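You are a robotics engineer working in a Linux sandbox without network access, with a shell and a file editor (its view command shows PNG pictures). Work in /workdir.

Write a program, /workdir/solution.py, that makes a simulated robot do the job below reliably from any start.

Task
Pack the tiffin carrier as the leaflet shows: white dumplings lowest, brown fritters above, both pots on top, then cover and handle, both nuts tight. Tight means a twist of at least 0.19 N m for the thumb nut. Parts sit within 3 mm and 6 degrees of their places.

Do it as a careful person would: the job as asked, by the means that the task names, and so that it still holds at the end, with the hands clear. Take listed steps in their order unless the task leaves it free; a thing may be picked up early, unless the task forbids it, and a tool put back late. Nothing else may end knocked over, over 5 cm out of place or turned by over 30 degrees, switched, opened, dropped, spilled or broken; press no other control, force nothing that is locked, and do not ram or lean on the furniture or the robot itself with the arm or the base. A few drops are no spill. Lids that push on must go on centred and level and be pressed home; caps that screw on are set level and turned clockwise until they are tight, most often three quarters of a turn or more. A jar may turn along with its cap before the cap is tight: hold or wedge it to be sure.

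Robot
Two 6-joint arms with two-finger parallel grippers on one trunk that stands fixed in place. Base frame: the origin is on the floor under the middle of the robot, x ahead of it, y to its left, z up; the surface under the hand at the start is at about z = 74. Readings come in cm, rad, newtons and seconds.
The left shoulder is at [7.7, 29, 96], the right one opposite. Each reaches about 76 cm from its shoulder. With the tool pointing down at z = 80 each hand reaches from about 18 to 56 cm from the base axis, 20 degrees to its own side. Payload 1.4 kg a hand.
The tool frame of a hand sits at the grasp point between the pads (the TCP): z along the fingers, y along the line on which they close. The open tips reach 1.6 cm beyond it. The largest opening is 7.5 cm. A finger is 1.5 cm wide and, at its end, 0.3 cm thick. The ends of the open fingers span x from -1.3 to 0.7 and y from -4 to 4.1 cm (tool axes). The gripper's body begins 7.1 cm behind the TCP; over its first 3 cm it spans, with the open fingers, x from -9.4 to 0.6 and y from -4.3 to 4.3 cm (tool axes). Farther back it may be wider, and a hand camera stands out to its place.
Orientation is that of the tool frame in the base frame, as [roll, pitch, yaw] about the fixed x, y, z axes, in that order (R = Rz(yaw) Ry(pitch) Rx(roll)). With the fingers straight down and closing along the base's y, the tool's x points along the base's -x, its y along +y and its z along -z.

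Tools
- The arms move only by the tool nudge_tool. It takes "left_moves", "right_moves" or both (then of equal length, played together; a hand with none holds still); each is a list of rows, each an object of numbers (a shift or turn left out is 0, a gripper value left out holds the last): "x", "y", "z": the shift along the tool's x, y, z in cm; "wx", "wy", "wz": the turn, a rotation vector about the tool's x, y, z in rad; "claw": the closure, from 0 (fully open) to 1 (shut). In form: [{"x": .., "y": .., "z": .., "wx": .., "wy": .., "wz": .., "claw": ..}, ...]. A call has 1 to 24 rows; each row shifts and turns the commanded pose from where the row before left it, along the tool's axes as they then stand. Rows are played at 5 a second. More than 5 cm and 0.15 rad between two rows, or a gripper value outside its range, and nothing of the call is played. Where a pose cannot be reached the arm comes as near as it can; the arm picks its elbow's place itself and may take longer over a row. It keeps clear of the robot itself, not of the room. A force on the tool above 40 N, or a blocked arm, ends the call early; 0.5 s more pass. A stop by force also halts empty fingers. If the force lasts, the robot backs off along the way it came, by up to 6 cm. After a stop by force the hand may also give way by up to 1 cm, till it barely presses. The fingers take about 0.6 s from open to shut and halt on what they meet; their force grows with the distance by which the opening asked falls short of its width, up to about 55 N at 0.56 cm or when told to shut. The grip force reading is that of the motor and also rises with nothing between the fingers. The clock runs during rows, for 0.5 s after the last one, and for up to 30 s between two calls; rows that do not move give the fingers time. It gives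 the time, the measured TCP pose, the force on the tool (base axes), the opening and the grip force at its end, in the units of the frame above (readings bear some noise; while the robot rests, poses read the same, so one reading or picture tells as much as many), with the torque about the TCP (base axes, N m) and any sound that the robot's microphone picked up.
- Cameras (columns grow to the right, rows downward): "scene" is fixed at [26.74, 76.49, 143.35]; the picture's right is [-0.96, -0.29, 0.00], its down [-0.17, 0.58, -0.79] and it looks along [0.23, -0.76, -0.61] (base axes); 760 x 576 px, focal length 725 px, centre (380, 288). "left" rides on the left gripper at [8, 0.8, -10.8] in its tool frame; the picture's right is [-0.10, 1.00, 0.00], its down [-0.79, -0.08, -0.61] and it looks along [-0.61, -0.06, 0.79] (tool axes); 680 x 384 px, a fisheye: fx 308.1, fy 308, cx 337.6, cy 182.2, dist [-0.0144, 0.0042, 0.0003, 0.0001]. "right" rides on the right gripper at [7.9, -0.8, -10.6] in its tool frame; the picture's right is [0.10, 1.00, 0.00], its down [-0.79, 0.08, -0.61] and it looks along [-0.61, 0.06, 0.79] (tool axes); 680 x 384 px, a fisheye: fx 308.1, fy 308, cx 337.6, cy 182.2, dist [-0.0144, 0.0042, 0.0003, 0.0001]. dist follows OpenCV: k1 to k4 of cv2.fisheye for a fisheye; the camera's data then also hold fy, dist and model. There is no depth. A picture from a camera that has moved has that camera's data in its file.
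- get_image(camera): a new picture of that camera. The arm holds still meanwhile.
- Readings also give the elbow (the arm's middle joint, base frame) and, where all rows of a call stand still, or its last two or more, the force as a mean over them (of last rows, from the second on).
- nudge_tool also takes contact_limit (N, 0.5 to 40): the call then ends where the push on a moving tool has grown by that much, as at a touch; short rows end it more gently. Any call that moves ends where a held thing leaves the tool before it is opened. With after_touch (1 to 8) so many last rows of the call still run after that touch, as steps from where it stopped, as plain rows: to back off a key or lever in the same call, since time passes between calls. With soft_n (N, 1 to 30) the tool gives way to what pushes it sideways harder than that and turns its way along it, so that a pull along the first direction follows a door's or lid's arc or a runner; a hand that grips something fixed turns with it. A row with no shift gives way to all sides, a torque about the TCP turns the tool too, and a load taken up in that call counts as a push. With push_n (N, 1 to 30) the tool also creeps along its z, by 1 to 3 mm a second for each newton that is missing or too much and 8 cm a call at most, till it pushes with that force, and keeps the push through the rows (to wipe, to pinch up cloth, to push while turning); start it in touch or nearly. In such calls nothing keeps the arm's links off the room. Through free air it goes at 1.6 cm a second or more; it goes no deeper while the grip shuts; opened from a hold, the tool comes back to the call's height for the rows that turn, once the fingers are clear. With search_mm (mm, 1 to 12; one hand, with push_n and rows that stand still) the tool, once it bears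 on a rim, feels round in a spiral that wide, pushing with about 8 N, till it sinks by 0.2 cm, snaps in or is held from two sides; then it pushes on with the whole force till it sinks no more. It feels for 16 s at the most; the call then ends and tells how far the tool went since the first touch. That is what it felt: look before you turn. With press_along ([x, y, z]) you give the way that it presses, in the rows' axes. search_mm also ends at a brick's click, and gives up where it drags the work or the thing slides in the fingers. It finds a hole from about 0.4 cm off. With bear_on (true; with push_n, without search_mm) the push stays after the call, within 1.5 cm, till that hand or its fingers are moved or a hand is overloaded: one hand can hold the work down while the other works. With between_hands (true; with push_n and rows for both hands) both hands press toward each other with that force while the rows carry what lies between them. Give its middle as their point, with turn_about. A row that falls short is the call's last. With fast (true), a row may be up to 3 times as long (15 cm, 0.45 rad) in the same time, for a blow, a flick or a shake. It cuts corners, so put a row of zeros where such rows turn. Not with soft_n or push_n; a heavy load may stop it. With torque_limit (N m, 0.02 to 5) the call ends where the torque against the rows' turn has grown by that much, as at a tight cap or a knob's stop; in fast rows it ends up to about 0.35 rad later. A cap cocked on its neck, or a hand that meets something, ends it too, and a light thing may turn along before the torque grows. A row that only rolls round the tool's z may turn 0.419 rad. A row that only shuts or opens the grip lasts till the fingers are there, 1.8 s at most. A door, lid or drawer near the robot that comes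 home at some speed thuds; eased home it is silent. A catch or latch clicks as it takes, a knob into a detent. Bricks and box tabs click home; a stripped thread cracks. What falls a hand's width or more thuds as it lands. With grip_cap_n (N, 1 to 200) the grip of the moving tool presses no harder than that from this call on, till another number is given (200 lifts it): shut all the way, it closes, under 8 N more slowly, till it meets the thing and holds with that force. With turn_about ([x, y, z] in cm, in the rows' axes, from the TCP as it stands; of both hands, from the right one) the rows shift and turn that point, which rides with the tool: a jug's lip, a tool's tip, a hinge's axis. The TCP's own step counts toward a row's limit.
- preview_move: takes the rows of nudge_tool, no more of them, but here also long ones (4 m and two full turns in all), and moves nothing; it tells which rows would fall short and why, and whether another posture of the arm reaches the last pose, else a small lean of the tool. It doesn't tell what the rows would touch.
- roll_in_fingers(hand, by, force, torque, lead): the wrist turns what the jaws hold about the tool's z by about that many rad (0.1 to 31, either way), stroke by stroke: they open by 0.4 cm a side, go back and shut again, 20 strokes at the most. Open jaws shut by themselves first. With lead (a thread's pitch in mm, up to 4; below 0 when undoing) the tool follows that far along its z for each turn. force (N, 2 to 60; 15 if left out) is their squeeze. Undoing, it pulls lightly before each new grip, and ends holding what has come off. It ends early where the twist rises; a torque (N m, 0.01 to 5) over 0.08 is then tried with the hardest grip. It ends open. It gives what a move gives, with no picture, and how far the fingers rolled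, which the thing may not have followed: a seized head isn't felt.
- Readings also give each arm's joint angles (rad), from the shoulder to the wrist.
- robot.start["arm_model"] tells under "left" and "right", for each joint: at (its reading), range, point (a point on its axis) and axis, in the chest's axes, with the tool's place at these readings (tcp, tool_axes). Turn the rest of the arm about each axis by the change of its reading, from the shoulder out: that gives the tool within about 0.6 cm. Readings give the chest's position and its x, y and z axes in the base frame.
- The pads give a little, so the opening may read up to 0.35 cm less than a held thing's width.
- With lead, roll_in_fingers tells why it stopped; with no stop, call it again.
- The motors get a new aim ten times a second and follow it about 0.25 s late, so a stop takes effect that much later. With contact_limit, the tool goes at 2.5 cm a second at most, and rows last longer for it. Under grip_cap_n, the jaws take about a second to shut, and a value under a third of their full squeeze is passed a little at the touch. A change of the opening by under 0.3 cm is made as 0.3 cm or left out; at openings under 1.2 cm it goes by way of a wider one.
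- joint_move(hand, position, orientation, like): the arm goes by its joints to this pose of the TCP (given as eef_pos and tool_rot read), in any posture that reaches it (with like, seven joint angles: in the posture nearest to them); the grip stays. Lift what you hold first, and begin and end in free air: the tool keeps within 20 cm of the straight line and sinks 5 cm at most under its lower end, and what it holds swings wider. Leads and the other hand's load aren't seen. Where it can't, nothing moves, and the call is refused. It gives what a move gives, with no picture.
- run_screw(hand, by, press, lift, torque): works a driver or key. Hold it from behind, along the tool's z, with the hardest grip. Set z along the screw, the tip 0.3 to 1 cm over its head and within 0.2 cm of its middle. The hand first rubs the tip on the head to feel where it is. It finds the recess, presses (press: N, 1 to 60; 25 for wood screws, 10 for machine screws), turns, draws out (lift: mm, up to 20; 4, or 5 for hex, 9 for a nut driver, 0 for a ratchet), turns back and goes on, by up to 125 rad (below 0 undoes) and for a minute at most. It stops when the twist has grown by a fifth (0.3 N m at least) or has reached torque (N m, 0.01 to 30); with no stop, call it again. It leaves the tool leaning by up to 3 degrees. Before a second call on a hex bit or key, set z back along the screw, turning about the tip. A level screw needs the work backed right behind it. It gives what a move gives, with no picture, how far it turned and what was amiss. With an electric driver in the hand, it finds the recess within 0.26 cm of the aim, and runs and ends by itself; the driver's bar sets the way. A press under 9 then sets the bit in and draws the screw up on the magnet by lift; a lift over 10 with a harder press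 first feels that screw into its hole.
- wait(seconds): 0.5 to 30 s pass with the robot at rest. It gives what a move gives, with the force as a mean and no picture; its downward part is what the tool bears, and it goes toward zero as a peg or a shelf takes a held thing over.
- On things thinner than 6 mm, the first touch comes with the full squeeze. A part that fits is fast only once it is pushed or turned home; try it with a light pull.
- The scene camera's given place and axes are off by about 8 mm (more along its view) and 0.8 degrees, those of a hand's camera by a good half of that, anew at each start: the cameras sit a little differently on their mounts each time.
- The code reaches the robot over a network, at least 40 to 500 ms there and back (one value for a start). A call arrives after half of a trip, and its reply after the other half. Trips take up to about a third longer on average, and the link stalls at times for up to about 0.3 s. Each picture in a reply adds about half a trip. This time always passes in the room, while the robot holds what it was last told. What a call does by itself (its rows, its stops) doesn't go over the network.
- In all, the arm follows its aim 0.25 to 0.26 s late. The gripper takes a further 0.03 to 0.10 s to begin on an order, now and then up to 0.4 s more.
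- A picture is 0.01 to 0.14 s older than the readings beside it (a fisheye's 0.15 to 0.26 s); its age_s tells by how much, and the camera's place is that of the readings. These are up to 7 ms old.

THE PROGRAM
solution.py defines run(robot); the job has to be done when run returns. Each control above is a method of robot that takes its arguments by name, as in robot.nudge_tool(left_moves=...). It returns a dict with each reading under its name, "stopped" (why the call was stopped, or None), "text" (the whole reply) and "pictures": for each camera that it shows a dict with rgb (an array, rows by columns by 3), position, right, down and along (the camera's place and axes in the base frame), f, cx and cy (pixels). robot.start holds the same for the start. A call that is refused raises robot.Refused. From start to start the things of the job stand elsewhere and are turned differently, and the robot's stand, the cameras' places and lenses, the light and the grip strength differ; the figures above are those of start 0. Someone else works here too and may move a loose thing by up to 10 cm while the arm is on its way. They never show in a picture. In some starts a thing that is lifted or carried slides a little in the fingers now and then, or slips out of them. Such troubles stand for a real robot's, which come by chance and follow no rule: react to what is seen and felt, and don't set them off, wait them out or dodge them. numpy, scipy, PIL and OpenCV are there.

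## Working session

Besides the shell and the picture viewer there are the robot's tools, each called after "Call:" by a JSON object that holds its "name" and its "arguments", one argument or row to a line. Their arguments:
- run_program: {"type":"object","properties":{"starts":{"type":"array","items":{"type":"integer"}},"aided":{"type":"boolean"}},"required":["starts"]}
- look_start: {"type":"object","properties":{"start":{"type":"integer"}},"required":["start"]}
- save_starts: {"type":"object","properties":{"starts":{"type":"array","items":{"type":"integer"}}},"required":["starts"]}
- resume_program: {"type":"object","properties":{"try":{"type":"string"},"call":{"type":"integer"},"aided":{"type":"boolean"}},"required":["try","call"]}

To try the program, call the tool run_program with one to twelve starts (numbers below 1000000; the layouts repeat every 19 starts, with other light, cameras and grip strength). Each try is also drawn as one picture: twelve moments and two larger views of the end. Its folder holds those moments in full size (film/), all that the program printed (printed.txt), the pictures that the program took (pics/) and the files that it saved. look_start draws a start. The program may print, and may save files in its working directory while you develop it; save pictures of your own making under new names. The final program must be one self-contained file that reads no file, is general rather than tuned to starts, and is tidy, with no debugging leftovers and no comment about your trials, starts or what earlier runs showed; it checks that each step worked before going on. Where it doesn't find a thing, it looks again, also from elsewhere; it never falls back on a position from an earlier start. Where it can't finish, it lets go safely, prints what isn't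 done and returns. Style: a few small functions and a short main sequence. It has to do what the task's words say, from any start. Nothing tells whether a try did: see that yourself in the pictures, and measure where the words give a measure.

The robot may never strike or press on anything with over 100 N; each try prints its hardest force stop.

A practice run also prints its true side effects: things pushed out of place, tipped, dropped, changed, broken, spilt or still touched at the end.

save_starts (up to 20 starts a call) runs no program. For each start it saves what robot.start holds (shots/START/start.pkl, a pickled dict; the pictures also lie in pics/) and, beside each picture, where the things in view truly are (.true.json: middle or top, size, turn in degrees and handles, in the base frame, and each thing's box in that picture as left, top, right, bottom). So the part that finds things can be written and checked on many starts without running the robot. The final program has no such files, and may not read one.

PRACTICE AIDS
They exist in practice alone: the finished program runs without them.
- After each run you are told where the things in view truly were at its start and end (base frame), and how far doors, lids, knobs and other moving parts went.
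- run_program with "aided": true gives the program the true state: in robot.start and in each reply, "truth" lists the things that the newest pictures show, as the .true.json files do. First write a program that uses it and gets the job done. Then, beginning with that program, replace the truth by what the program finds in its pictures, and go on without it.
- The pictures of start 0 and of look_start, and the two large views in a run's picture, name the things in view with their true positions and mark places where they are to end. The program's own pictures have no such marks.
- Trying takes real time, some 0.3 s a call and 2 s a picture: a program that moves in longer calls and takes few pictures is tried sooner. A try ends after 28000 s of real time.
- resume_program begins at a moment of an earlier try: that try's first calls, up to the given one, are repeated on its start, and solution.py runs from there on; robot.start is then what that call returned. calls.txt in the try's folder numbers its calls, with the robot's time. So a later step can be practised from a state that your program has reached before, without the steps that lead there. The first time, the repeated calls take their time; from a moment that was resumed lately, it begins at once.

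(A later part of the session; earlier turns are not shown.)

```bash
cd /workdir; cat src/c_calib.py src/d_arm.py
```

```text
# ---------------------------------------------------------------- calibration on the leaflet

class Landmarks:
    """Points of the leaflet's print. They tell where a hand's camera truly is."""

    SLACK = np.radians([0.06, 0.04, 0.04, 0.08, 0.12, 0.12])
    ERRORS = np.r_[np.radians([0.3, 0.5, 0.7, 3, 2, 3]), [1.2] * 3, [0.8] * 3, np.radians([0.6] * 3)]
    CELL = 0.12

    def __init__(self):
        slope = np.array([0.5, 0, 0.866])       # the leaflet leans back, somewhere behind the carrier
        self.sheet = pose([69, 24, 74] - 3 * slope, np.c_[[0, -1, 0], slope, np.cross([0, -1, 0], slope)])
        self.sift = cv2.SIFT_create(contrastThreshold=0.02)
        self.flat, self.looks, self.points = np.zeros((0, 2)), np.zeros((0, 128), np.float32), np.zeros((0, 3))
        self.seen = []      # view, indices of points, pixels

    def features(self, view):
        """Places on the sheet, pixels and descriptors, from the picture as seen square on."""
        u, v = np.meshgrid(np.arange(0, 68, self.CELL), np.arange(0, 38, self.CELL))
        pixel = view.pixel(apply(self.sheet, np.stack([u, v, 0 * u], -1))).astype(np.float32)
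        image = cv2.remap(cv2.cvtColor(view.rgb, cv2.COLOR_RGB2GRAY), pixel, None, cv2.INTER_CUBIC)
        clear = cv2.remap(view.clear(), pixel, None, cv2.INTER_NEAREST)
        keys = list({k.pt: k for k in self.sift.detect(image, cv2.erode(clear, np.ones((7, 7))))
                     if k.size < 14}.values())
        for k in keys:
            k.angle = 0
        keys, looks = self.sift.compute(image, keys)
        flat = (np.array([k.pt for k in keys]).reshape(-1, 2) - 0.25) * self.CELL
        return flat, view.pixel(apply(self.sheet, np.c_[flat, 0 * flat[:, 0]])), looks

    def distances(self, looks):
        squares = (looks ** 2).sum(1)[:, None] + (self.looks ** 2).sum(1) - 2 * looks @ self.looks.T
        return np.sqrt(np.maximum(squares, 0))

    def link(self, view, flat, pixel, looks):
        """Ties a view's features to those of the views before it."""
        new = np.ones(len(flat), bool)
        if self.seen:
            far = self.distances(looks)
            best = far.argmin(1)
            rival = np.where(norm(self.flat[best][:, None] - self.flat) < 0.4, 1e4, far).min(1)
            good = np.flatnonzero((far.min(1) < np.minimum(230, 0.8 * rival))
                                  & (far.argmin(0)[best] == np.arange(len(flat))))
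            H, kept = cv2.findHomography(flat[good], self.flat[best[good]], cv2.RANSAC, 0.25) \
                if len(good) >= 12 else (None, None)
            if H is None or kept.sum() < 12:
                return
            good = good[kept.ravel() > 0]
            self.seen.append((view, best[good], pixel[good]))
            flat, new[good] = cv2.perspectiveTransform(flat[None], H)[0], False
        if len(self.flat) < 2500:
            self.seen.append((view, len(self.flat) + np.arange(new.sum()), pixel[new]))
            self.flat, self.looks = np.r_[self.flat, flat[new]], np.r_[self.looks, looks[new]]

    def learn(self, views):
        found = [(v, *self.features(v)) for v in views]
        for view, flat, pixel, looks in sorted(found, key=lambda f: -len(f[1])):
            if len(flat) >= 20:
                self.link(view, flat, pixel, looks)
        if len(self.seen) < len(views):
            raise Trouble("the leaflet was not seen well enough")
        keep = np.bincount(np.concatenate([i for _, i, _ in self.seen])) >= 3
        self.seen = [(v, (np.cumsum(keep) - 1)[i[keep[i]]], p[keep[i]]) for v, i, p in self.seen]
        self.looks, self.flat = self.looks[keep], self.flat[keep]
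        self.points = apply(self.sheet, np.c_[self.flat, 0 * self.flat[:, 0]])

    @staticmethod
    def misses(view, points, pixel, reach):
        """Weighted pixel errors, and how they follow the camera's pose and the points."""
        local = apply(inv(view.T), points)
        at = view.lens(local)
        D = np.stack([(view.lens(local + 1e-4 * e) - at) / 1e-4 for e in np.eye(3)], -1)
        weight = 1 / np.sqrt(1 + (norm(pixel - at) / reach) ** 2)[:, None] / 0.5
        D = D * weight[..., None]
        return (pixel - at) * weight, np.concatenate([-D, np.cross(D, local[:, None])], -1), D @ view.T[:3, :3].T

    def adjust(self, views, reaches):
        """Bundle adjustment of the arms' errors, each view's slack and the points."""
        chains = list({id(v.chain): v.chain for v in views}.values())
        first = 15 * len(chains)
        prior = np.r_[np.tile(self.ERRORS, len(chains)), np.tile(self.SLACK, len(views))] ** -2.0
        for reach in reaches:
            x = np.concatenate([c.errors for c in chains] + [v.slack for v in views])
            A, a = np.diag(prior), -prior * x
            B = np.zeros((len(x), len(self.points), 3))
            C, c = np.tile(np.eye(3) * 2e-4 * reach, (len(self.points), 1, 1)), np.zeros((len(self.points), 3))
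            for view, i, pixel in self.seen:
                miss, by_pose, by_point = self.misses(view, self.points[i], pixel, reach)
                J = by_pose @ np.c_[view.jacobian, view.jacobian[:, :6]]
                own = np.r_[15 * chains.index(view.chain) + np.arange(15),
                            first + 6 * views.index(view) + np.arange(6)]
                A[np.ix_(own, own)] += np.einsum("nij,nik->jk", J, J)
                a[own] += np.einsum("nij,ni->j", J, miss)
                B[np.ix_(own, i)] += np.einsum("nij,nik->jnk", J, by_point)
                C[i] += np.einsum("nij,nik->njk", by_point, by_point)
                c[i] += np.einsum("nij,ni->nj", by_point, miss)
            C = np.linalg.inv(C)
            BC = np.einsum("apk,pkl->apl", B, C).reshape(len(x), -1)
            change = np.linalg.solve(A - BC @ B.reshape(len(x), -1).T, a - BC @ c.ravel())
            self.points += np.einsum("pkl,pl->pk", C, c - np.einsum("apk,a->pk", B, change))
            x += change
            for k, chain in enumerate(chains):
                chain.errors = x[15 * k:15 * k + 15]
            for k, view in enumerate(views):
                view.slack = x[first + 6 * k:first + 6 * k + 6]
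                view.update()

    def paper(self, chain):
        """The colour of the leaflet's paper in an arm's camera."""
        tones = [sample(view.rgb, pixel[None] + [0, 5])[0] for view, _, pixel in self.seen
                 if view.chain is chain and len(pixel) > 30]
        if not tones:
            raise Trouble("the leaflet was not seen well enough")
        return np.float32(np.median([np.median(t[t.sum(1) >= np.percentile(t.sum(1), 70)], 0) for t in tones], 0))


# ---------------------------------------------------------------- moving an arm

class Trouble(Exception):
    """A step did not work; it may be tried again."""


def between(A, B, share):
    return A @ step(twist(inv(A) @ B) * share)


class Arm:
    """An arm that is moved by the true pose of its grasp point."""

    def __init__(self, robot, side):
        self.robot, self.side, self.chain = robot, side, Chain(robot.start, side)
        self.swing = self.chain.at[0]
        self.take(robot.start)
        self.aimed = self.q

    def take(self, reply):
        angles = np.array(reply[self.side + "_joint angles"])[Chain.JOINTS]
        q = self.chain.ik(read_pose(reply, self.side), angles)
        self.q = angles if q is None else q
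        self.swing = np.clip(self.swing, self.q[0] - Chain.PLAY, self.q[0] + Chain.PLAY)
        self.width, self.reply = reply[self.side + "_gripper_width"], reply

    @property
    def bent(self):
        return np.r_[self.swing, (self.q + self.chain.sag(self.q))[1:]]

    @property
    def T(self):
        return self.chain.hand(self.bent)

    @property
    def lag(self):
        """How far the motors trail their command, by friction or by what the hand touches."""
        return self.aimed + self.chain.droop(self.q) - self.q

    def heading(self, p):
        return bearing(p - self.chain.base)

    def at(self, p, lean, turn=0, roll=0):
        return pose(p, aim(self.heading(p) + turn, lean, roll))

    def motors(self, T, near=None):
        """The motor angles for a pose, which is drawn in if it lies just beyond the arm's reach."""
        for back in (0, 0.4, 0.8, 1.4, 2, 3, 4.5):
            q = self.chain.motors(moved(T, -back * toward(self.heading(T[:3, 3]))), near)
            if q is not None:
                return q
        raise Trouble(f"the {self.side} arm does not reach {T[:3, 3].round(1)}")

    def send(self, rows, **options):
        reply = self.robot.nudge_tool(**{self.side + "_moves": rows}, **options)
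        self.take(reply)
        if reply["stopped"] or "out of reach" in reply["text"]:
            self.aimed = self.q
            raise Trouble(reply["stopped"] or f"the {self.side} arm fell short")

    def play(self, angles, pace, **options):
        """Commands motor angles one after the other, with straight rows between them."""
        command, rows = self.chain.fk(self.aimed), []
        for A, B in zip([self.aimed] + angles, angles):
            A, B = self.chain.fk(A), self.chain.fk(B)
            way = twist(inv(A) @ B)
            n = int(max(norm(way[:3]) / pace, norm(way[3:]) / 0.14)) + 1
            for k in range(1, n + 1):
                row = twist(inv(command) @ between(A, B, k / n))
                row = np.r_[row[:3].round(2), row[3:].round(4)]
                command = command @ step(row)
                rows.append(dict(zip(("x", "y", "z", "wx", "wy", "wz"), row.tolist())))
        self.aimed = angles[-1]
        for k in range(0, len(rows), 24):
            self.send(rows[k:k + 24], **options)

    def go(self, T, pace=4.5):
        """Swings to a pose by the joints, eased in and out."""
        q = self.motors(T)
        fine = np.linspace(self.aimed, q - self.chain.droop(q), 13)
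        poses = [self.chain.fk(q) for q in fine]
        steps = np.array([twist(inv(A) @ B) for A, B in zip(poses, poses[1:])])
        way = np.r_[0, np.cumsum(np.maximum(norm(steps[:, :3]) / pace, norm(steps[:, 3:]) / 0.135) + 1e-6)]
        shares = np.linspace(0, 1, int(1.35 * way[-1]) + 4)[1:]
        shares = way[-1] * (0.4 * shares + 0.3 * (1 - np.cos(np.pi * shares)))
        self.play(list(np.array([np.interp(shares, way, q) for q in fine.T]).T), 4.8)

    def anchor(self):
        """Gives the command once more as a whole pose, since rows only add to it and their errors pile up."""
        T = self.chain.fk(self.aimed)
        try:
            self.take(self.robot.joint_move(hand=self.side, position=T[:3, 3].tolist(), like=np.insert(self.aimed, 2, 0).tolist(),
                                            orientation=Rotation.from_matrix(T[:3, :3]).as_euler("xyz").tolist()))
        except self.robot.Refused:
            print('   anchor refused')  #D
            pass

    def line(self, *stops, lag=0, pace=1.5, **options):
        """Moves through poses in straight lines, with the command ahead by a lag."""
        offset = self.q - self.bent + self.chain.sag(self.bent)
        angles = [self.motors(T, self.q) + offset for T in stops]
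        self.play([q - self.chain.droop(q) + lag for q in angles], pace, **options)

    def settle(self, T, within=0.08, tries=5, play=0.15):
        """Works off what friction leaves between the hand and T; the height may be off by some play."""
        for _ in range(tries):
            goal = moved(T, UP * np.clip(self.T[2, 3] - T[2, 3], -play, play))
            miss = twist(inv(self.T) @ goal)
            if max(norm(miss[:3]), 8 * norm(miss[3:])) < within:
                break
            self.line(goal, lag=np.clip(self.lag, -0.025, 0.025))

    def bear(self, mass, centre=np.zeros(3)):
        """Takes up a load, or gives it off, where the hand is."""
        change, self.chain.mass, self.chain.centre = abs(mass - self.chain.mass), mass, centre
        if change > 0.03:
            self.play([self.q - self.chain.droop(self.q)], 0.8)

    def push(self, force):
        """The lag with which the hand presses straight down on its load."""
        return self.chain.droop(self.q, force / 9.81)

    def open(self, width):
        self.send([{"claw": float(np.clip(1 - width / 7.5, 0, 1))}])

    def shut(self, force):
        self.send([{"claw": 1.0}], grip_cap_n=force)

    def rest(self):
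        for _ in range(4):
            before = self.q
            self.take(self.robot.wait(seconds=0.5))
            if abs(self.q - before).max() < 0.002:
                break

    def look(self):
        self.rest()
        picture = self.robot.get_image(camera=self.side)["pictures"][self.side]
        return View(picture, self.chain, self.bent, self.width)
```

```bash
cd /workdir; cat src/e_plan.py src/f_find.py
```

```text
# ---------------------------------------------------------------- the things and how to hold them

TABLE, TRAY, BOARD = 74.0, 74.8, 75.2   # heights of their tops
CELL = 0.25
GRID = np.float32(np.dstack(np.meshgrid(np.arange(16, 86, CELL), np.arange(-72, 52, CELL), indexing="ij")))
TIPS, LUG = 17.1, 15.83                 # heights over the carrier's foot: the rods' tips, the handle's lugs
TURNS = np.array([pose(R=yawed(a)) for a in range(0, 360, 5)])
LEANS = range(12, 53, 4)
CORNER = np.array([0.6, 0, 1.6])        # the lowest corner of a leaning finger, in the tool frame


def round_grip(low, lean):
    """A grip across an upright cylinder, with the fingers down to a height."""
    return pose([max(lean - 30, 0) / 100, 0, low], aim(0, lean)) @ pose(-CORNER)


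def round_grips(low, leans=LEANS):
    return TURNS[:, None] @ np.array([round_grip(low, lean) for lean in leans])


def nut_grips():
    """Grips across the nut's disc, from all round it."""
    return TURNS[:, None] @ np.array([pose(1.03 * UP, aim(0, lean)) @ pose([-0.2, 0, -1]) for lean in range(-176, 181, 4)])


def wall_grips():
    return TURNS[:, None] @ np.array([pose([6.88, 0, 2.5 + max(lean - 44, 0) / 22], aim(side, lean)) @ pose(-CORNER)
                                      for side in (-90, 90) for lean in range(24, 69, 4)])


def bar_grips():
    def grip(heading, lean, side):
        z = aim(heading, lean)[:, 2]
        y = side * unit(np.cross(z, [1, 0, 0]))
        return pose([0, 0, 4.77], np.c_[np.cross(y, z), y, z]) @ pose([0.6, 0, -0.3])
    return np.array([[grip(a, lean, side) for side in (-1, 1) for lean in LEANS] for a in range(0, 360, 5)])


class Kind:
    """What all things of one sort have in common."""

    def __init__(self, name, count, outline, size, leans=(), mass=0, grips=None, width=0, force=200, under=None, spot=None):
        self.name, self.count, self.outline = name, count, outline
        self.radius, self.height = size
        self.leans = leans          # how far it may be found tilted
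        self.mass, self.grips, self.width, self.force = mass, grips, width, force
        self.under, self.lugged = under, under is not None      # the height of its lugs' underside
        self.spot = spot            # seen from above: height, and bounds of log(red/green) and log(green/blue)
        eyes = [[0, 1, 99.0]] + [60 * toward(a) + [0, 0, 5] for a in (0, 90, 180, 270)]
        cloud = np.concatenate([outline(np.array(eye))[:, :3] for eye in eyes])
        self.cloud = cloud[np.unique((cloud / 0.35).round(), axis=0, return_index=True)[1]]


CARRIER = Kind("carrier", 1, carrier_outline, (7, 0.6), under=0)
FOUR = Kind("four-well tier", 2, tier_outline, (7, 4.55), (10,), 0.2, wall_grips(), 0.2, under=3.33)
TWO = Kind("two-well tier", 1, tier_outline, (7, 4.55), (10,), 0.2, wall_grips(), 0.2, under=3.33)
COVER = Kind("cover", 1, cover_outline, (7, 0.6), (10,), 0.1, round_grips(1.35, range(12, 65, 4)), 2.1, under=0)
HANDLE = Kind("handle", 1, handle_outline, (3, 5.5), (), 0.08, bar_grips(), 1.45, under=0)
DUMPLING = Kind("dumpling", 4, ball_outline, (1.75, 3.3), (), 0.02, round_grips(0.8), 3.4, 3,
                spot=(1.3, (-0.02, 0.03), (0.08, 0.14)))
FRITTER = Kind("fritter", 4, ball_outline, (1.75, 3.3), (), 0.02, round_grips(0.8), 3.4, 3,
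               spot=(1.3, (0.36, 0.38), (0.6, 0.75)))
POT = Kind("pot", 2, pot_outline, (2.4, 3.6), (28, 90), 0.05, round_grips(2.4, range(0, 85, 4)), 4.85, 30,
           spot=(3.2, (0.5, -0.15), (1.5, 0.2)))
NUT = Kind("nut", 2, nut_outline, (1.3, 1.6), (45, 90, 180), 0.02, nut_grips(), 2.55,
           spot=(0.7, (0.04, 0.42), (0.36, 1.8)))


WELLS = {FOUR: np.array([(x, y, 0.55) for x in (-2.47, 2.47) for y in (-2.47, 2.47)]),
         TWO: np.array([(-3.35, 0, 0.55), (3.35, 0, 0.55)])}


class Thing:
    """A thing of the job. It lies loose, or it rides on a holder: an arm or the carrier."""

    def __init__(self, kind, T):
        self.kind = kind
        self.put(T)

    def put(self, T, holder=None):
        self.holder, self.local = holder, inv(holder.T) @ T if holder else T

    @property
    def T(self):
        return self.holder.T @ self.local if self.holder else self.local

    @property
    def middle(self):
        return apply(self.T, self.kind.height / 2 * UP)

    @property
    def cloud(self):
        return apply(self.T, self.kind.cloud)


class Scene:
    """The two arms and the things of the job."""

    def __init__(self, robot):
        self.arms = self.left, self.right = Arm(robot, "left"), Arm(robot, "right")
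        self.things, self.carrier, self.leaflet = [], None, np.zeros((0, 3))
        self.floor = np.full(GRID.shape[:2], BOARD)
        self.aside = 0      # how far aside of their usual places the hands look about
        self.troubles = Trouble, robot.Refused

    def other(self, arm):
        return self.left if arm is self.right else self.right

    def on(self, holder, *kinds):
        return [t for t in self.things if t.holder is holder and (t.kind in kinds or not kinds)]

    def held(self, arm):
        return next(iter(self.on(arm)), None)

    def stack(self):
        """The carrier and the parts on its rods, from below."""
        return [self.carrier] + sorted(self.on(self.carrier, FOUR, TWO, COVER, HANDLE), key=lambda t: t.T[2, 3])

    def missing(self, kind):
        return kind.count - sum(t.kind is kind for t in self.things)

    def obstacles(self, but=None):
        return np.concatenate([self.leaflet] + [t.cloud for t in self.things if t is not but])

    def ground(self, points):
        cells = np.clip((points[..., :2] - GRID[0, 0]) / CELL + 0.5, 0, np.array(self.floor.shape) - 1).astype(int)
        return self.floor[cells[..., 0], cells[..., 1]]


# ---------------------------------------------------------------- choosing grips

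HAND = np.array([(x, y, z) for x in np.linspace(-9.4, 0.6, 5) for y in (-4.5, 0, 4.5) for z in range(-22, -6, 3)]
                + [(x * (2.8 - z), y, z) for x in (0, -0.65) for y in (-2, 2) for z in (-4, -1.5, 1.5)] + [(8.5, 0, -11.5)])


def strain(arm, T):
    """The cost of tool poses: it grows toward the arm's limits and is infinite beyond them."""
    chain = arm.chain
    T = inv(chain.level) @ T
    z = T[..., :3, 2]
    wrist = (T @ [-4.4, 0, -16.5, 1])[..., :3] - chain.base - chain.errors[6:9]
    out = unit(wrist * [1, 1, 0])
    side = np.cross(UP, out)
    ahead = unit(np.cross(z, side))
    down = np.cross(side, ahead)
    fourth = wrist - 7.37 * down - 2.0 * out - 4.1 * UP
    span = norm(fourth)
    forearm = np.arctan2(fourth[..., 2], (fourth * out).sum(-1)) - np.arccos(np.clip((span - 62 / span) / 50.4, 0, 1))
    pitch = np.degrees(forearm - np.arctan2(down[..., 2], (down * out).sum(-1))) - 13.7
    roll = np.degrees(np.arccos(np.clip(-(T[..., :3, 0] * ahead).sum(-1), -1, 1)))
    yaw = np.degrees(np.arcsin(np.clip((z * side).sum(-1), -1, 1)))
    loads = np.array([np.maximum(span - 42, 0) / 8.7, np.maximum(30 - span, 0) / 12, pitch / 82, yaw / 68, roll / 110]) ** 4
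    return np.where(loads.max(0) < 1, loads.sum(0), np.inf)


def hand_room(arm, T, points, opening=None):
    """The least distance of points from the hand at T; without an opening the fingers don't count."""
    local = np.float32((points - T[..., None, :3, 3]) @ T[..., :3, :3])
    x, y, z = local[..., 0], abs(local[..., 1]), local[..., 2]
    lens = apply(arm.chain.camera @ step(arm.chain.errors[9:]), [0, 0, -1])
    room = np.minimum(reduce(np.maximum, [x - 0.6, -9.4 - x, y - 4.5, z + 7.1, -22 - z]), norm(local - lens) - 1.9)
    if opening is not None:
        thick = np.interp(z, [-7.1, -3.4, -0.9, 1.6], [2.4, 1.75, 0.7, 0.3])
        room = np.minimum(room, reduce(np.maximum, [z - 1.6, -7.1 - z, x - 0.6, 0.84 * (0.646 * z - 1.81 - x),
                                                    opening / 2 - y, y - opening / 2 - thick]))
    return room.min(-1, initial=9)


def clearance(scene, T, opening):
    """How far the hand at T stays above the table, the boards and the tray."""
    fingers = [(x, opening / 2 + y, z) for y in (-0.6, 0.4) for z in (1.6, 0.3, -1.2) for x in (0.6, 0.646 * z - 1.81)]
    camera = ring(1.75, 1.9, (8.6, -11.5), 12)[:, [0, 2, 1]]
    half = np.r_[fingers, camera, [(-9.4, 4.5, -7.1), (0.6, 4.5, -7.1)]]
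    points = np.r_[half, half * [1, -1, 1]] @ np.swapaxes(T[..., :3, :3], -1, -2) + T[..., None, :3, 3]
    return (points[..., 2] - scene.ground(points)).min(-1)


def reach_costs(scene, arm, hands, opening, rises=(0, 4)):
    """The cost of poses for a hand that comes and leaves from above; it may stay a little high of them."""
    cost = sum(strain(arm, pose(UP * rise) @ hands) for rise in rises) / len(rises)
    within = np.isfinite(cost)
    lack = np.maximum(0.2 - clearance(scene, hands[within], opening), 0)
    cost[within] += np.where(lack < 0.55, 2 * lack, np.inf)
    return cost


def hand_costs(scene, arm, part, T, grips, opening, rises=(0, 4)):
    """The cost of grips on a part at T, with the other things round it."""
    hands, obstacles = T @ grips, scene.obstacles(part)
    cost = reach_costs(scene, arm, hands, opening, rises) + 1 + grips[..., 2, 2]
    near, own = obstacles[norm(obstacles - T[:3, 3]) < 27], apply(T, part.kind.cloud)
    within = np.argwhere(np.isfinite(cost))
    for k in range(0, len(within), 40):
        k = tuple(within[k:k + 40].T)
        room = np.min([hand_room(arm, pose(UP * rise) @ hands[k], near, opening) for rise in rises]
                      + [hand_room(arm, hands[k], own)], 0)
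        cost[k] += np.where(room > 0.05, 0.25 / np.maximum(room, 0.05), np.inf)
    if part.kind in WELLS:
        cost[abs(grips[..., 1, 3]) < 2.8] = np.inf      # not at the lugs
    return cost


def gape(kind):
    """How far the fingers open to take a thing."""
    return min(kind.width + (2.4 if kind.lugged else 1.6), 7.5)


def alike(kind, cost):
    """For each grip, the least cost among the grips that are the same on this thing."""
    if not kind.lugged:
        return np.broadcast_to(cost.min(0), cost.shape)
    twin = np.roll(cost, 36, 0)
    return np.minimum(cost, np.roll(twin, len(LEANS), 1) if kind is HANDLE else twin)


def best(cost):
    return np.unravel_index(cost.argmin(), cost.shape)


def meeting(scene, kind, give, take):
    """The left hand's grip, the right hand's, and where in the air a tier goes from one to the other."""
    grips = kind.grips.reshape(-1, 4, 4)
    give, take = give.ravel(), take.ravel()
    lefts, rights = (np.argsort(cost)[:min(120, np.isfinite(cost).sum())] for cost in (give, take))
    if not len(lefts) or not len(rights):
        return None
    away = {(x, y, 83): norm(scene.carrier.T[:2, 3] - (x, y)) for x in (28, 32, 36, 40) for y in (-16, -8, 0, 8, 16)}
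    places = np.array([pose(spot) @ turn for spot in away if away[spot] > 22 for turn in TURNS[::2]])
    hands = [places @ grips[k, None] for k in (lefts, rights)]
    left, right = (np.float32(strain(arm, T) + np.where((T @ [0, 0, -20, 1])[..., 1] * side > 8, 0, np.inf))
                   for arm, T, side in zip(scene.arms, hands, (1, -1)))
    least = np.array([(one + right).min(1) for one in left]) + give[lefts, None] + take[rights]
    for i, j in zip(*np.unravel_index(least.argsort(None)[:np.isfinite(least).sum()], least.shape)):
        G, H = grips[lefts[i]], grips[rights[j]]
        if norm(G[:3, 3] - H[:3, 3]) > 9 and hand_room(scene.left, G, apply(H, HAND), 2) > 3.5:
            return least[i, j], G, H, places[(left[i] + right[j]).argmin()]


def free_spots(scene, part):
    """Flat and free places on the boards and the tray, those first that both arms reach well."""
    lugged, floor, square = part.kind.lugged, scene.floor, np.ones((29, 29))
    flat = ((cv2.erode(floor, square) == cv2.dilate(floor, square)) & (floor > (TRAY if lugged else TABLE)))[::4, ::4]
    spots = np.dstack([GRID, floor])[::4, ::4][flat]
    spots = spots[cKDTree(scene.obstacles(part)[:, :2]).query(spots[:, :2])[0] > (10.2 if lugged else 6.5)]
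    chosen = []
    for spot in sorted(spots, key=lambda p: max(abs(norm((p - arm.chain.base)[:2]) - 42) for arm in scene.arms)):
        if all(norm(spot - other) > 5 for other in chosen):
            chosen.append(spot)
    return chosen[:10]


# ---------------------------------------------------------------- finding the things

def from_above(views, z, feature, glare=1.0):
    """A feature of the pictures, mapped onto a level. Near and steep views count most."""
    points = np.dstack([GRID, np.full(GRID.shape[:2], z, np.float32)])
    total, weights = 0, 1e-4
    for view in [view for view in views if view.T[2, 2] < -0.4]:
        pixel, sight = view.pixel(points).astype(np.float32), (view.T[:3, 3] - points).astype(np.float32)
        rgb, shown = cv2.remap(view.rgb, pixel, None, cv2.INTER_LINEAR), cv2.remap(view.mask, pixel, None, cv2.INTER_NEAREST)
        weight = shown * (30 * sight[..., 2] / (sight ** 2).sum(-1)) ** 4 * np.where(rgb[..., 1] > 245, glare, 1)
        total, weights = total + weight[..., None] * feature(np.log(rgb / view.chain.white + 0.03)), weights + weight
    return np.float32(total / weights[..., None])


def grain(logs):
    """How clear an edge is at each place, as a vector at twice the angle of its normal."""
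    dx, dy = (cv2.Sobel(logs, -1, *order) for order in ((0, 1), (1, 0)))
    xx, yy, xy = (cv2.GaussianBlur(p.sum(-1), (0, 0), 0.8) for p in (dx * dx, dy * dy, dx * dy))
    return np.dstack([xx - yy, 2 * xy]) / (xx + yy + 0.3)[..., None]


def by_edges(views, kind, level):
    """How well a thing's level edges match at each place, and at which yaw."""
    z = 0.45 if kind is HANDLE else kind.height
    o = kind.outline(np.array([0, 1, 99.0]))
    o = o[(abs(o[:, 2] - z) < 0.3) & (abs(o[:, 5]) < 0.1) & (norm(o[:, :2]) > 3)]
    field, scores = from_above(views, level + z, grain), []
    yaws = np.arange(0, 180, 6 if kind is HANDLE else 30)
    for yaw in yaws:
        cells = tuple((o[:, :3] @ yawed(yaw)[:2].T / CELL + 40.5).astype(int).T)
        angle, kernel = 2 * np.radians(bearing(o[:, 3:6].T) + yaw + 90), np.zeros((81, 81, 2), np.float32)
        np.add.at(kernel, cells, np.c_[np.cos(angle), np.sin(angle)] / len(o))
        scores.append(sum(cv2.filter2D(field[..., k], -1, cv2.GaussianBlur(kernel[..., k], (0, 0), 1)) for k in (0, 1)))
    return np.max(scores, 0), yaws[np.argmax(scores, 0)]


def coloured(views, z, low, high, glare=0.03):
    """How much of each place has a colour within bounds of log(red/green) and log(green/blue)."""
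    def likeness(logs):
        colour = -np.diff(logs)
        return np.clip(0.5 + np.minimum(colour - low, high - colour).min(-1, keepdims=True) / 0.06, 0, 1)
    return from_above(views, z, likeness, glare)[..., 0]


def by_colour(views, kind, level):
    """How much each place looks like a spot of a thing's colour and size."""
    z, low, high = kind.spot
    away = norm(np.dstack(np.mgrid[-16:17, -16:17])) * CELL / kind.radius
    spot, rim = away < 0.9, (away > 1.2) & (away < 1.6)
    likeness = coloured(views, level + z, low, high, 1 if kind is DUMPLING else 0.03)
    score = cv2.filter2D(likeness, -1, spot / spot.sum() - rim / rim.sum())
    return score, 0 * score


def floor_map(views):
    """The height of the table, its two boards and the tray at each place."""
    floor, table = np.full(GRID.shape[:2], TABLE), coloured(views, TRAY, (-0.3, -0.02), (-0.1, 0.2))
    offsets, yaws = np.dstack(np.mgrid[-90:91, -90:91]) * CELL, np.arange(-18, 19, 1.5)

    def inside(points, yaw, half):
        return np.clip((half - abs(points @ yawed(yaw)[:2, :2])).min(-1) / CELL + 0.5, 0, 1)

    for count, top, half, colour in ((2, BOARD, (15, 14.3), [(0.1, -0.03), (0.34, 0.2)]),
                                     (1, TRAY, (6.5, 13), [(-0.5, 0.25), (-0.12, 0.9)])):
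        field = coloured(views, top, *colour) - table
        score = np.array([cv2.filter2D(field, -1, inside(offsets, yaw, half)) for yaw in yaws])
        for _ in range(count):
            k, *cell = best(-score)
            points = GRID - GRID[tuple(cell)]
            floor[inside(points, yaws[k], half) > 0.5] = BOARD
            floor[inside(points, yaws[k], np.array(half) - 0.7) > 0.5] = top
            score[:, norm(points) < 35] = -np.inf
    return floor


def nearest(views, point, count=5):
    """The views that show a point best."""
    def worth(view):
        sight = view.T[:3, 3] - point
        around = view.pixel(point + ring(1.5, 0, n=8)[:, :3])
        return sample(view.mask, around[None]).mean() * np.sqrt(max(unit(sight)[2], 0)) / norm(sight)
    views = sorted(views, key=worth, reverse=True)[:count]
    return [view for view in views if worth(view) >= 0.55 * worth(views[0])]


def support(shape, T, views):
    """How clear the edges along an outline are."""
    offset, strength, _ = map(np.concatenate, zip(*(trace(shape, T, view, 2) for view in views)))
    return ((abs(offset) < 1) * np.minimum(strength / 8, 1)).sum() / max(len(offset), 20)


def size_up(kind, guess, views):
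    """The pose of a thing that lies near a guess in any attitude, and the share of its outline that fits."""
    middle = pose(kind.height / 2 * UP)
    centre = (guess @ middle)[:3, 3]
    views, stiff = nearest(views, centre), kind.outline is ball_outline
    spread = [0.7, 0.7, 0.7] + [0.1 if stiff else 3 if kind.lugged else 12] * 2 + [5 if kind.lugged else 0.1]
    T, share = search(kind.outline, guess, views, spread, tries=5)
    for lean in kind.leans:
        for heading in range(0, 360, 45 if lean < 180 else 120) if share < 0.8 or kind is NUT else ():
            start = pose(centre, rot(np.radians(lean) * toward(heading)) @ guess[:3, :3]) @ inv(middle)
            T, share = max((T, share), search(kind.outline, start, views, spread, tries=2), key=lambda f: f[1])
    if kind.radius == 7:
        def ends(eye):
            o = kind.outline(eye)
            return o[norm(o[:, :2]) > 7.3]
        turned = max((T @ pose(R=yawed(a)) for a in range(0, 180, 3)), key=lambda T: support(ends, T, views))
        T, share = max((T, share), fit(kind.outline, turned, views, spread), key=lambda f: f[1])
    return T, share


def wells_outline(kind, eye):
    return past(np.concatenate([ring(2.15 if kind is FOUR else 2.75, 1, well[:2], 20) for well in WELLS[kind]]),
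                eye, 6.9, 0, 4.55)


def sightings(views, kind, count, level=BOARD, about=None):
    """Things that the views show at the likeliest places for a kind, each with its merit."""
    score, yaw = (by_colour if kind.spot else by_edges)(views, kind, level)
    if about is not None:
        score[norm(GRID - about) > 7.5] = 0
    for _ in range(count):
        cell = best(-score)
        if score[cell] < 0.2:
            break
        T, share = size_up(kind, pose([*GRID[cell], level], yawed(yaw[cell])), views)
        print('   seen',kind.name,GRID[cell],round(score[cell],2),T[:3,3],round(tilt(T)),round(share,2))  #D
        if share > (0.5 if kind in WELLS else 0.58):
            kinds = [kind] if kind not in WELLS else WELLS
            sort = max(kinds, key=lambda k: k not in WELLS or support(lambda eye: wells_outline(k, eye), T,
                                                                       nearest(views, T[:3, 3])))
            yield share + score[cell] * (1 if kind.spot else 0.5), Thing(sort, T)
        score[norm(GRID - GRID[cell]) < 1.4 * kind.radius] = 0


def take_stock(scene, views):
    """Finds all things that are not yet packed, on the table or on top of the stack."""
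    scene.things = [t for t in scene.things if t.holder or t is scene.carrier]
    top, seen = scene.stack()[-1], []
    for kinds in (FOUR, TWO), (COVER,), (HANDLE,), (DUMPLING,), (FRITTER,), (POT,), (NUT,):
        wanted = sum(scene.missing(kind) for kind in kinds)
        if wanted:
            seen += sightings(views, kinds[0], wanted + 2)
        if wanted and not kinds[0].lugged and top is not scene.carrier:
            seen += sightings(views, kinds[0], kinds[0].count, top.T[2, 3] + 0.55, top.T[:2, 3])
    for _, new in sorted(seen, key=lambda found: -found[0]):
        rivals = [t for t in scene.things if t.kind.lugged == new.kind.lugged]
        if scene.missing(new.kind) and all(norm(t.middle - new.middle) > 1.4 * min(t.kind.radius, new.kind.radius)
                                           for t in rivals):
            scene.things.append(new)


def find_carrier(scene, views):
    """Finds the carrier again by the topmost part on it."""
    carrier, top = scene.carrier, scene.stack()[-1]
    seen = [thing.T for _, thing in sightings(views, top.kind, 4, top.T[2, 3])]
    T = min((T for T in seen if abs(T[2, 3] - top.T[2, 3]) < 0.8), key=lambda T: norm(T[:3, 3] - top.T[:3, 3]), default=None)
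    if T is not None and norm(T[:3, 3] - top.T[:3, 3]) < 12.5:
        turn = wrap(bearing(T[:3, 0]) - bearing(carrier.T[:3, 0]), 180)
        carrier.put(pose([*T[:2, 3], TABLE], yawed(turn) @ carrier.T[:3, :3]))
```

```bash
cd /workdir; cat src/g_act.py
```

```text
# ---------------------------------------------------------------- getting about

def travel(scene, arm, T):
    """Takes the hand, and what it holds, to T by a way that keeps clear."""
    load, other = scene.held(arm), scene.other(arm)
    if not scene.held(other) and (other.T[1, 3] - T[1, 3]) * np.sign(other.chain.base[1]) < 18 \
            and norm(other.T[:3, 3] - parking(other)[:3, 3]) > 5:
        park(scene, other)
    obstacles = np.r_[scene.obstacles(load), apply(other.T, HAND)]
    tree = cKDTree(obstacles)
    corners = np.array([[0, 0, 0], [0, 0, -18], [9, 0, -10], [0, 10, 3], [0, -10, 3], [-10, 0, 3]])

    def room(hand):
        near = obstacles[tree.query_ball_point(apply(hand, [0, 0, -8]), 20)]
        cloud = apply(hand @ load.local, load.kind.cloud[::2]) if load else hand[None, :3, 3]
        return min(hand_room(arm, hand, near, arm.width), clearance(scene, hand, arm.width),
                   tree.query(cloud, distance_upper_bound=6)[0].min(), cloud[:, 2].min() - TABLE)

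    def apart(A, B):
        return norm(apply(A, corners) - apply(B, corners)).max()

    def spare(angles, worst):
        """The least room beyond what is needed; near the ends less is needed."""
        least = 9
        for a, b in zip([arm.q] + angles, angles):
            for q in np.linspace(a, b, 3 + int(apart(arm.chain.hand(a), arm.chain.hand(b)) / 1.2))[1:]:
                hand = arm.chain.hand(q + arm.chain.sag(q))
                least = min(least, room(hand) - min([4] + [r - 0.4 + 0.25 * apart(hand, end) for end, r in ends]))
                if least < worst:
                    return least
        return least

    def lifted(hand, rise, back):
        return moved(hand, rise * UP - back * toward(arm.heading(hand[:3, 3])))

    ends, goal, way = [(end, room(end)) for end in (arm.T, T)], arm.motors(T), (-99, [])
    for rise, back in ((0, 0), (4, 0), (4, 5), (8, 0), (8, 6), (13, 4), (13, 12), (4, 14), (18, 8), (18, 16), (24, 14)):
        first, last = lifted(arm.T, rise, back), lifted(T, rise, back)
        for stops in ([first], [last], [first, last], [first, lifted(T, rise / 3, back / 3)],
                      [lifted(arm.T, rise / 3, back / 3), last]) if rise else ([],):
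            angles = [arm.chain.motors(stop) for stop in stops] + [goal] if way[0] < 0 else [None]
            if all(q is not None for q in angles):
                way = max(way, (spare(angles, way[0]), stops), key=lambda w: w[0])
    if way[0] < 0: print('   travel spare',round(way[0],1),len(way[1]),arm.side,arm.T[:3,3],T[:3,3])  #D
    for stop in way[1] + [T]:
        arm.go(stop, 3 if load or way[0] < 0 else 4.5)
    arm.anchor()


def parking(arm):
    return arm.at([24, 1.45 * arm.chain.base[1], 100], 15)


def park(scene, arm):
    travel(scene, arm, parking(arm))


def lower(arm, T, within=0.1):
    """Comes down onto T from straight above."""
    arm.line(moved(T, 1.2 * UP))
    arm.settle(moved(T, 1.2 * UP), 0.15, 2, 0.4)
    arm.line(moved(T, 0.45 * UP), lag=arm.lag)
    arm.settle(moved(T, 0.35 * UP), within, 4, 0.2)
    arm.line(T, lag=arm.lag)
    arm.settle(T, 0.2, 2, 0.1)


def round_about(p, degrees):
    return pose(p, yawed(degrees)) @ pose(-p)


def wiggle(arm, T, about, radius, lag):
    """Circles round T in a widening and closing spiral, and turns a little about a point."""
    arm.line(*[moved(round_about(about, 5 * radius * np.sin(4 * np.pi * s)) @ T, radius * np.sin(np.pi * s) * toward(1000 * s))
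               for s in np.linspace(0, 1, 23)[1:]], lag=lag)


# ---------------------------------------------------------------- looking

# Where a hand stands to look about: x, y toward its own side, z, lean, turn toward its own side, roll.
OVERVIEW = [(27, 8, 100, 0, 0, 0), (27, 32, 100, 0, 0, 0), (42, 32, 100, 12, 0, 0), (50, 44, 101, 22, 0, 0),
            (54, 26, 101, 28, 0, 0), (42, 8, 100, 15, 0, 0)]
LEAFLET_VIEWS = [(50, 10, 98, 30, -10, 0), (52, 0, 98, 45, 0, 0), (55, 5, 98, 60, 25, 0), (50, 5, 98, 40, -30, 0),
                 (50, 10, 99, 30, 0, 90), (55, 0, 99, 55, 0, 60), (55, 0, 99, 55, 0, -60), (50, 10, 99, 30, 0, -90)]


def tour(scene, stations):
    """Pictures from both hands at some stations."""
    views, aside = [], scene.aside
    for arm, side in ((scene.right, -1), (scene.left, 1)):
        park(scene, scene.other(arm))
        arm.open(7.5)
        for k, (x, y, z, lean, turn, roll) in enumerate(stations):
            T = arm.at([x, side * y - 5 + aside, z], lean, side * turn + 2 * aside, roll)
            arm.go(T) if k else travel(scene, arm, T)
            views.append(arm.look())
    return views


def survey(scene):
    """Calibrates both hands' cameras on the leaflet, and finds everything."""
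    for arm in scene.arms:
        arm.chain.errors, arm.chain.level = np.zeros(15), np.eye(4)
    scene.things, views = [], tour(scene, OVERVIEW + LEAFLET_VIEWS)
    marks = Landmarks()
    marks.learn(views)
    marks.adjust(views, [50, 30, 20, 10, 5, 3, 2, 1, 1, 0.7, 0.7, 0.7])
    for arm in scene.arms:
        arm.chain.white = marks.paper(arm.chain)
    merit, carrier = max(sightings(views, CARRIER, 5, TABLE), key=lambda found: found[0], default=(0, None))
    if merit < 0.85:
        raise Trouble("the carrier was not found")
    level = pose([*carrier.T[:2, 3], TABLE], yawed(wrap(bearing(carrier.T[:3, 0]) + 90, 180) - 90))
    T = carrier.T @ pose(R=yawed(180 * (level[:3, 0] @ carrier.T[:3, 0] < 0)))
    for arm in scene.arms:
        arm.chain.level = level @ inv(T)
    for view in views:
        view.update()
    carrier.put(level)
    points = apply(scene.left.chain.level, marks.points)
    scene.leaflet = points[cKDTree(points).query(points, 5)[0][:, -1] < 2][::3]
    scene.carrier, scene.things, scene.floor = carrier, [carrier], floor_map(views)
    take_stock(scene, views)


def gaze(scene, part, unlike=None):
    """A close picture of a thing from the handiest place, or from one unlike another view's."""
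    point, obstacles, options = part.middle, scene.obstacles(part), []
    far = obstacles[norm(obstacles - point) > 6] - point
    for arm in scene.arms:
        for heading in arm.heading(point) + np.arange(-60, 61, 15):
            for rise, lean, away in ((65, 3, 19), (55, 13, 19), (45, 23, 19), (35, 33, 19), (45, 32, 22), (35, 42, 25)):
                sight, R = aim(heading, 90 - rise)[:, 2], aim(heading, lean)
                hand = pose(point - (away + part.kind.radius) * sight - R @ arm.chain.camera[:3, 3], R)
                cost = strain(arm, hand) + abs(lean - 13) / 40 + away / 10 + norm(arm.T[:3, 3] - hand[:3, 3]) / 100
                cost += 3 * ((far @ sight < 0) & (norm(np.cross(far, sight)) < 2.5)).any()
                cost += 2 * (unlike is not None and sight @ unit(point - unlike.T[:3, 3]) > 0.85)
                options.append((cost if hand_room(arm, hand, obstacles, 7.5) > 2.5 else np.inf, arm, hand))
    cost, arm, hand = min(options, key=lambda option: option[0])
    if np.isinf(cost):
        raise Trouble(f"the {part.kind.name} cannot be looked at")
    travel(scene, arm, hand)
    arm.open(7.5)
    return arm.look()


def examine(scene, part):
    """Finds from close by how a loose thing lies."""
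    first = gaze(scene, part)
    guess = pose(part.middle - part.kind.height / 2 * UP, yawed(bearing(part.T[:3, 0])))
    T, share = size_up(part.kind, guess, [first, gaze(scene, part, first)])
    print('   examine',part.kind.name,T[:3,3],round(tilt(T)),round(bearing(T[:3,2])),round(share,2))  #D
    if share < 0.5:
        raise Trouble(f"the {part.kind.name} is not where it was")
    part.put(T)


def refit(thing, views, spread, least=0.45):
    T, share = search(thing.kind.outline, thing.T, views, spread)
    print('   refit',thing.kind.name,T[:3,3],'by',twist(inv(thing.T)@T)*[1,1,1,57,57,57],round(share,2))  #D
    if share < least:
        raise Trouble(f"the {thing.kind.name} is not where it was expected")
    thing.put(T, thing.holder)


def sight_rods(scene, views, spread, part=None):
    """Measures where the rods are, from those stretches of them that the camera sees."""
    carrier = scene.carrier
    parts = [(t.kind, (inv(carrier.T) @ t.T)[2, 3]) for t in scene.stack()[1:] + [part] * bool(part)]

    def outline(eye):
        o = rods_outline(eye)
        for kind, z in parts:
            o = o[abs(o[:, 2] - z - kind.under + 0.2) > 0.8]
            o = past(o, eye, 7.2, z, z + (4.6 if kind.under else 0.5))
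        return o

    T, share = search(outline, carrier.T, views, [spread, spread, 0.01, 0.05, 0.05, 4 * spread], 0.85, 10)
    print('   rods by',twist(inv(carrier.T)@T)*[1,1,1,57,57,57],round(share,2),len(outline(apply(inv(T),views[0].T[:3,3]))))  #D
    if share > 0.4:
        carrier.put(T)
    return share > 0.4


def study_rods(scene, part=None):
    """Measures the rods from in front of the carrier, and returns the picture."""
    arm, foot = scene.right, scene.carrier.T[:3, 3]
    ahead = toward(wrap(bearing(scene.carrier.T[:3, 1]), 180))
    travel(scene, arm, pose(foot + 19.5 * UP - 6 * ahead, aim(bearing(ahead), 36)))
    view = arm.look()
    if not sight_rods(scene, [view], 0.4, part):
        raise Trouble("the carrier is not where it was expected")
    return view


# ---------------------------------------------------------------- taking and leaving

def gripped(arm, kind):
    return max(kind.width - 0.7, 0.08) < arm.width < kind.width + 0.45


def check_hold(arm, part):
    """Finds how a part sits in the hand, and returns the picture."""
    kind, view = part.kind, arm.look()
    if not gripped(arm, kind):
        raise Trouble(f"the {kind.name} is not in the hand")
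    spread = [0.3, 0.3, 0.3, 4, 4, 5] if kind.lugged else [0.15, 0.15, 0.15, 3, 3, 0.1]
    T, share = search(kind.outline, part.T, [view], spread, tries=6)
    for pivot in (10, -10, 20, -20, 30, -30, 40, -40):
        for slide in (0, 0.5):
            if share < 0.65:
                slid = arm.T @ step(np.array([0, 0, slide, 0, np.radians(pivot), 0])) @ part.local
                T, share = max((T, share), search(kind.outline, slid, [view], spread, tries=2), key=lambda f: f[1])
    print('   hold',kind.name,arm.width,T[:3,3],round(tilt(T),1),'by',twist(inv(part.T)@T)*[1,1,1,57,57,57],round(share,2))  #D
    if share < 0.35:
        raise Trouble(f"the {kind.name} sits oddly in the hand")
    part.put(T, arm)
    return view


def above_ground(scene, hand, opening):
    return moved(hand, max(0.2 - clearance(scene, hand, opening), 0) * UP)


def pick(scene, arm, part, grip):
    """Takes a thing from where it lies or from the other hand; tells whether it lay as expected."""
    kind, giver, expected = part.kind, part.holder, part.T
    travel(scene, arm, moved(part.T @ grip @ pose([0, 0, -2]), 4 * UP))
    arm.open(gape(kind))
    view = arm.look()
    try:
        refit(part, [view], [0.5, 0.5, 0.5, 4, 4, 5] if giver else [0.3, 0.3, 0.15, 1.5, 1.5, 2], 0.4 if giver else 0.5)
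    except Trouble:
        if giver:
            raise
        examine(scene, part)
        return False
    if not giver and norm((part.T @ grip - expected @ grip)[:3, 3]) > 1.2:
        return False
    lower(arm, above_ground(scene, part.T @ grip, gape(kind)))
    arm.shut(kind.force)
    if not gripped(arm, kind):
        raise Trouble(f"the fingers missed the {kind.name}")
    T = part.T
    part.put(moved(T, -arm.T[:3, 1] * (arm.T[:3, 1] @ (T @ grip - arm.T)[:3, 3])), arm)
    arm.bear(kind.mass, part.local[:3, 3])
    if giver:
        giver.bear(0)
        giver.open(2.4)
        giver.line(moved(giver.T @ pose([0, 0, -3]), 3.5 * UP))
    else:
        arm.line(moved(arm.T, 4 * UP))
    check_hold(arm, part)
    return True


def let_go(part, holder=None):
    arm = part.holder
    part.put(part.T, holder)
    arm.bear(0)
    arm.open(max(part.kind.width + 0.8, 1.4))
    arm.line(moved(arm.T, 4.5 * UP))


def holding(scene, part, T, rises=(0, 4)):
    """The cheapest way to hold a part at T in its present grip: the cost, and the turn about its axis."""
    turns = TURNS[::36 if part.kind.lugged else 1]
    cost = hand_costs(scene, part.holder, part, T, turns @ inv(part.local), part.kind.width + 0.6, rises)
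    return cost.min(), turns[cost.argmin()]


def set_down(scene, part, places):
    """Leaves a held part at the best of some places."""
    arm = part.holder
    cost, turn, T = min(((*holding(scene, part, T), T) for T in places), key=lambda o: o[0], default=(np.inf, 0, 0))
    if np.isinf(cost):
        raise Trouble(f"there is no place to leave the {part.kind.name}")
    travel(scene, arm, moved(T @ turn @ inv(part.local), 3.5 * UP))
    check_hold(arm, part)
    lower(arm, above_ground(scene, moved(T @ turn @ inv(part.local), 0.05 * UP), part.kind.width + 0.8), 0.25)
    let_go(part)


def resting(scene, part):
    """Poses in which a part may be left: upright, and a nut also on its side or upside down."""
    spots = [pose(spot) for spot in free_spots(scene, part)]
    yield [spot @ turn for spot in spots for turn in TURNS[:36 if part.kind.lugged else 1:6]]
    if part.kind is NUT:
        yield [spot @ turn @ pose(1.29 * UP, rot([0, np.pi / 2, 0])) @ pose(-1.03 * UP) for spot in spots[:3] for turn in TURNS[::6]]
        yield [spot @ pose(1.6 * UP, rot([0, np.pi, 0])) for spot in spots[:5]]


def shift(scene, part, gets, puts, limit):
    """Leaves a thing where it can be taken better, if that costs less than a limit. A nut may need several such moves."""
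    kind = part.kind
    for places in resting(scene, part):
        options = []
        for T in places:
            there = {arm: reach_costs(scene, arm, T @ kind.grips, gape(kind)) for arm in scene.arms}
            later = min((there[arm] + puts[arm]).min() for arm in scene.arms)
            options += [(alike(kind, there[arm]) + later, arm, T) for arm in scene.arms]
        for cost, arm, T in sorted(options, key=lambda option: (gets[option[1]] + option[0]).min())[:12]:
            cost = cost + gets[arm]
            if cost.min() < limit:
                cost += alike(kind, hand_costs(scene, arm, part, T, kind.grips, gape(kind)))
            if cost.min() < limit:
                print('   shift',arm.side,round(cost.min(),1),best(cost),T[:3,3],round(tilt(T)),round(bearing(T[:3,2])))  #D
                if pick(scene, arm, part, kind.grips[best(cost)]):
                    set_down(scene, part, [T])
                return True
        puts = {arm: reduce(np.minimum, [o[0] for o in options if o[1] is arm], np.inf) for arm in scene.arms}
    return False


def bring(scene, kind, place_costs):
    """Gets a loose thing of a kind into a hand, in a grip that suits its place."""
    if not scene.on(None, kind):
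        raise Trouble(f"a {kind.name} was not found")
    part = min(scene.on(None, kind), key=lambda t: norm(t.middle - scene.right.chain.base))
    puts = {arm: alike(kind, place_costs(arm, part)) for arm in scene.arms}
    for _ in range(7):
        if kind is NUT:
            examine(scene, part)
        gets = {arm: hand_costs(scene, arm, part, part.T, kind.grips, gape(kind)) for arm in scene.arms}
        arm = min(scene.arms, key=lambda arm: (gets[arm] + puts[arm]).min())
        cost = gets[arm] + puts[arm]
        meet = meeting(scene, kind, gets[scene.left], puts[scene.right]) if kind in WELLS and cost.min() > 2.5 else None
        print('  bring',kind.name,part.T[:3,3],arm.side,round(cost.min(),1),best(cost),[np.round([gets[a].min(),puts[a].min()],1) for a in scene.arms],meet and round(meet[0],1))  #D
        if meet and meet[0] < cost.min():
            if pick(scene, scene.left, part, meet[1]):
                travel(scene, scene.left, meet[3] @ inv(part.local))
                check_hold(scene.left, part)
                pick(scene, scene.right, part, meet[2])
                park(scene, scene.left)
                return part
        elif cost.min() > 4 and shift(scene, part, gets, puts, cost.min()):
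            continue
        elif np.isinf(cost.min()):
            raise Trouble(f"the {kind.name} is out of reach")
        elif pick(scene, arm, part, kind.grips[best(cost)]):
            return part
    raise Trouble(f"the {kind.name} could not be taken")
```

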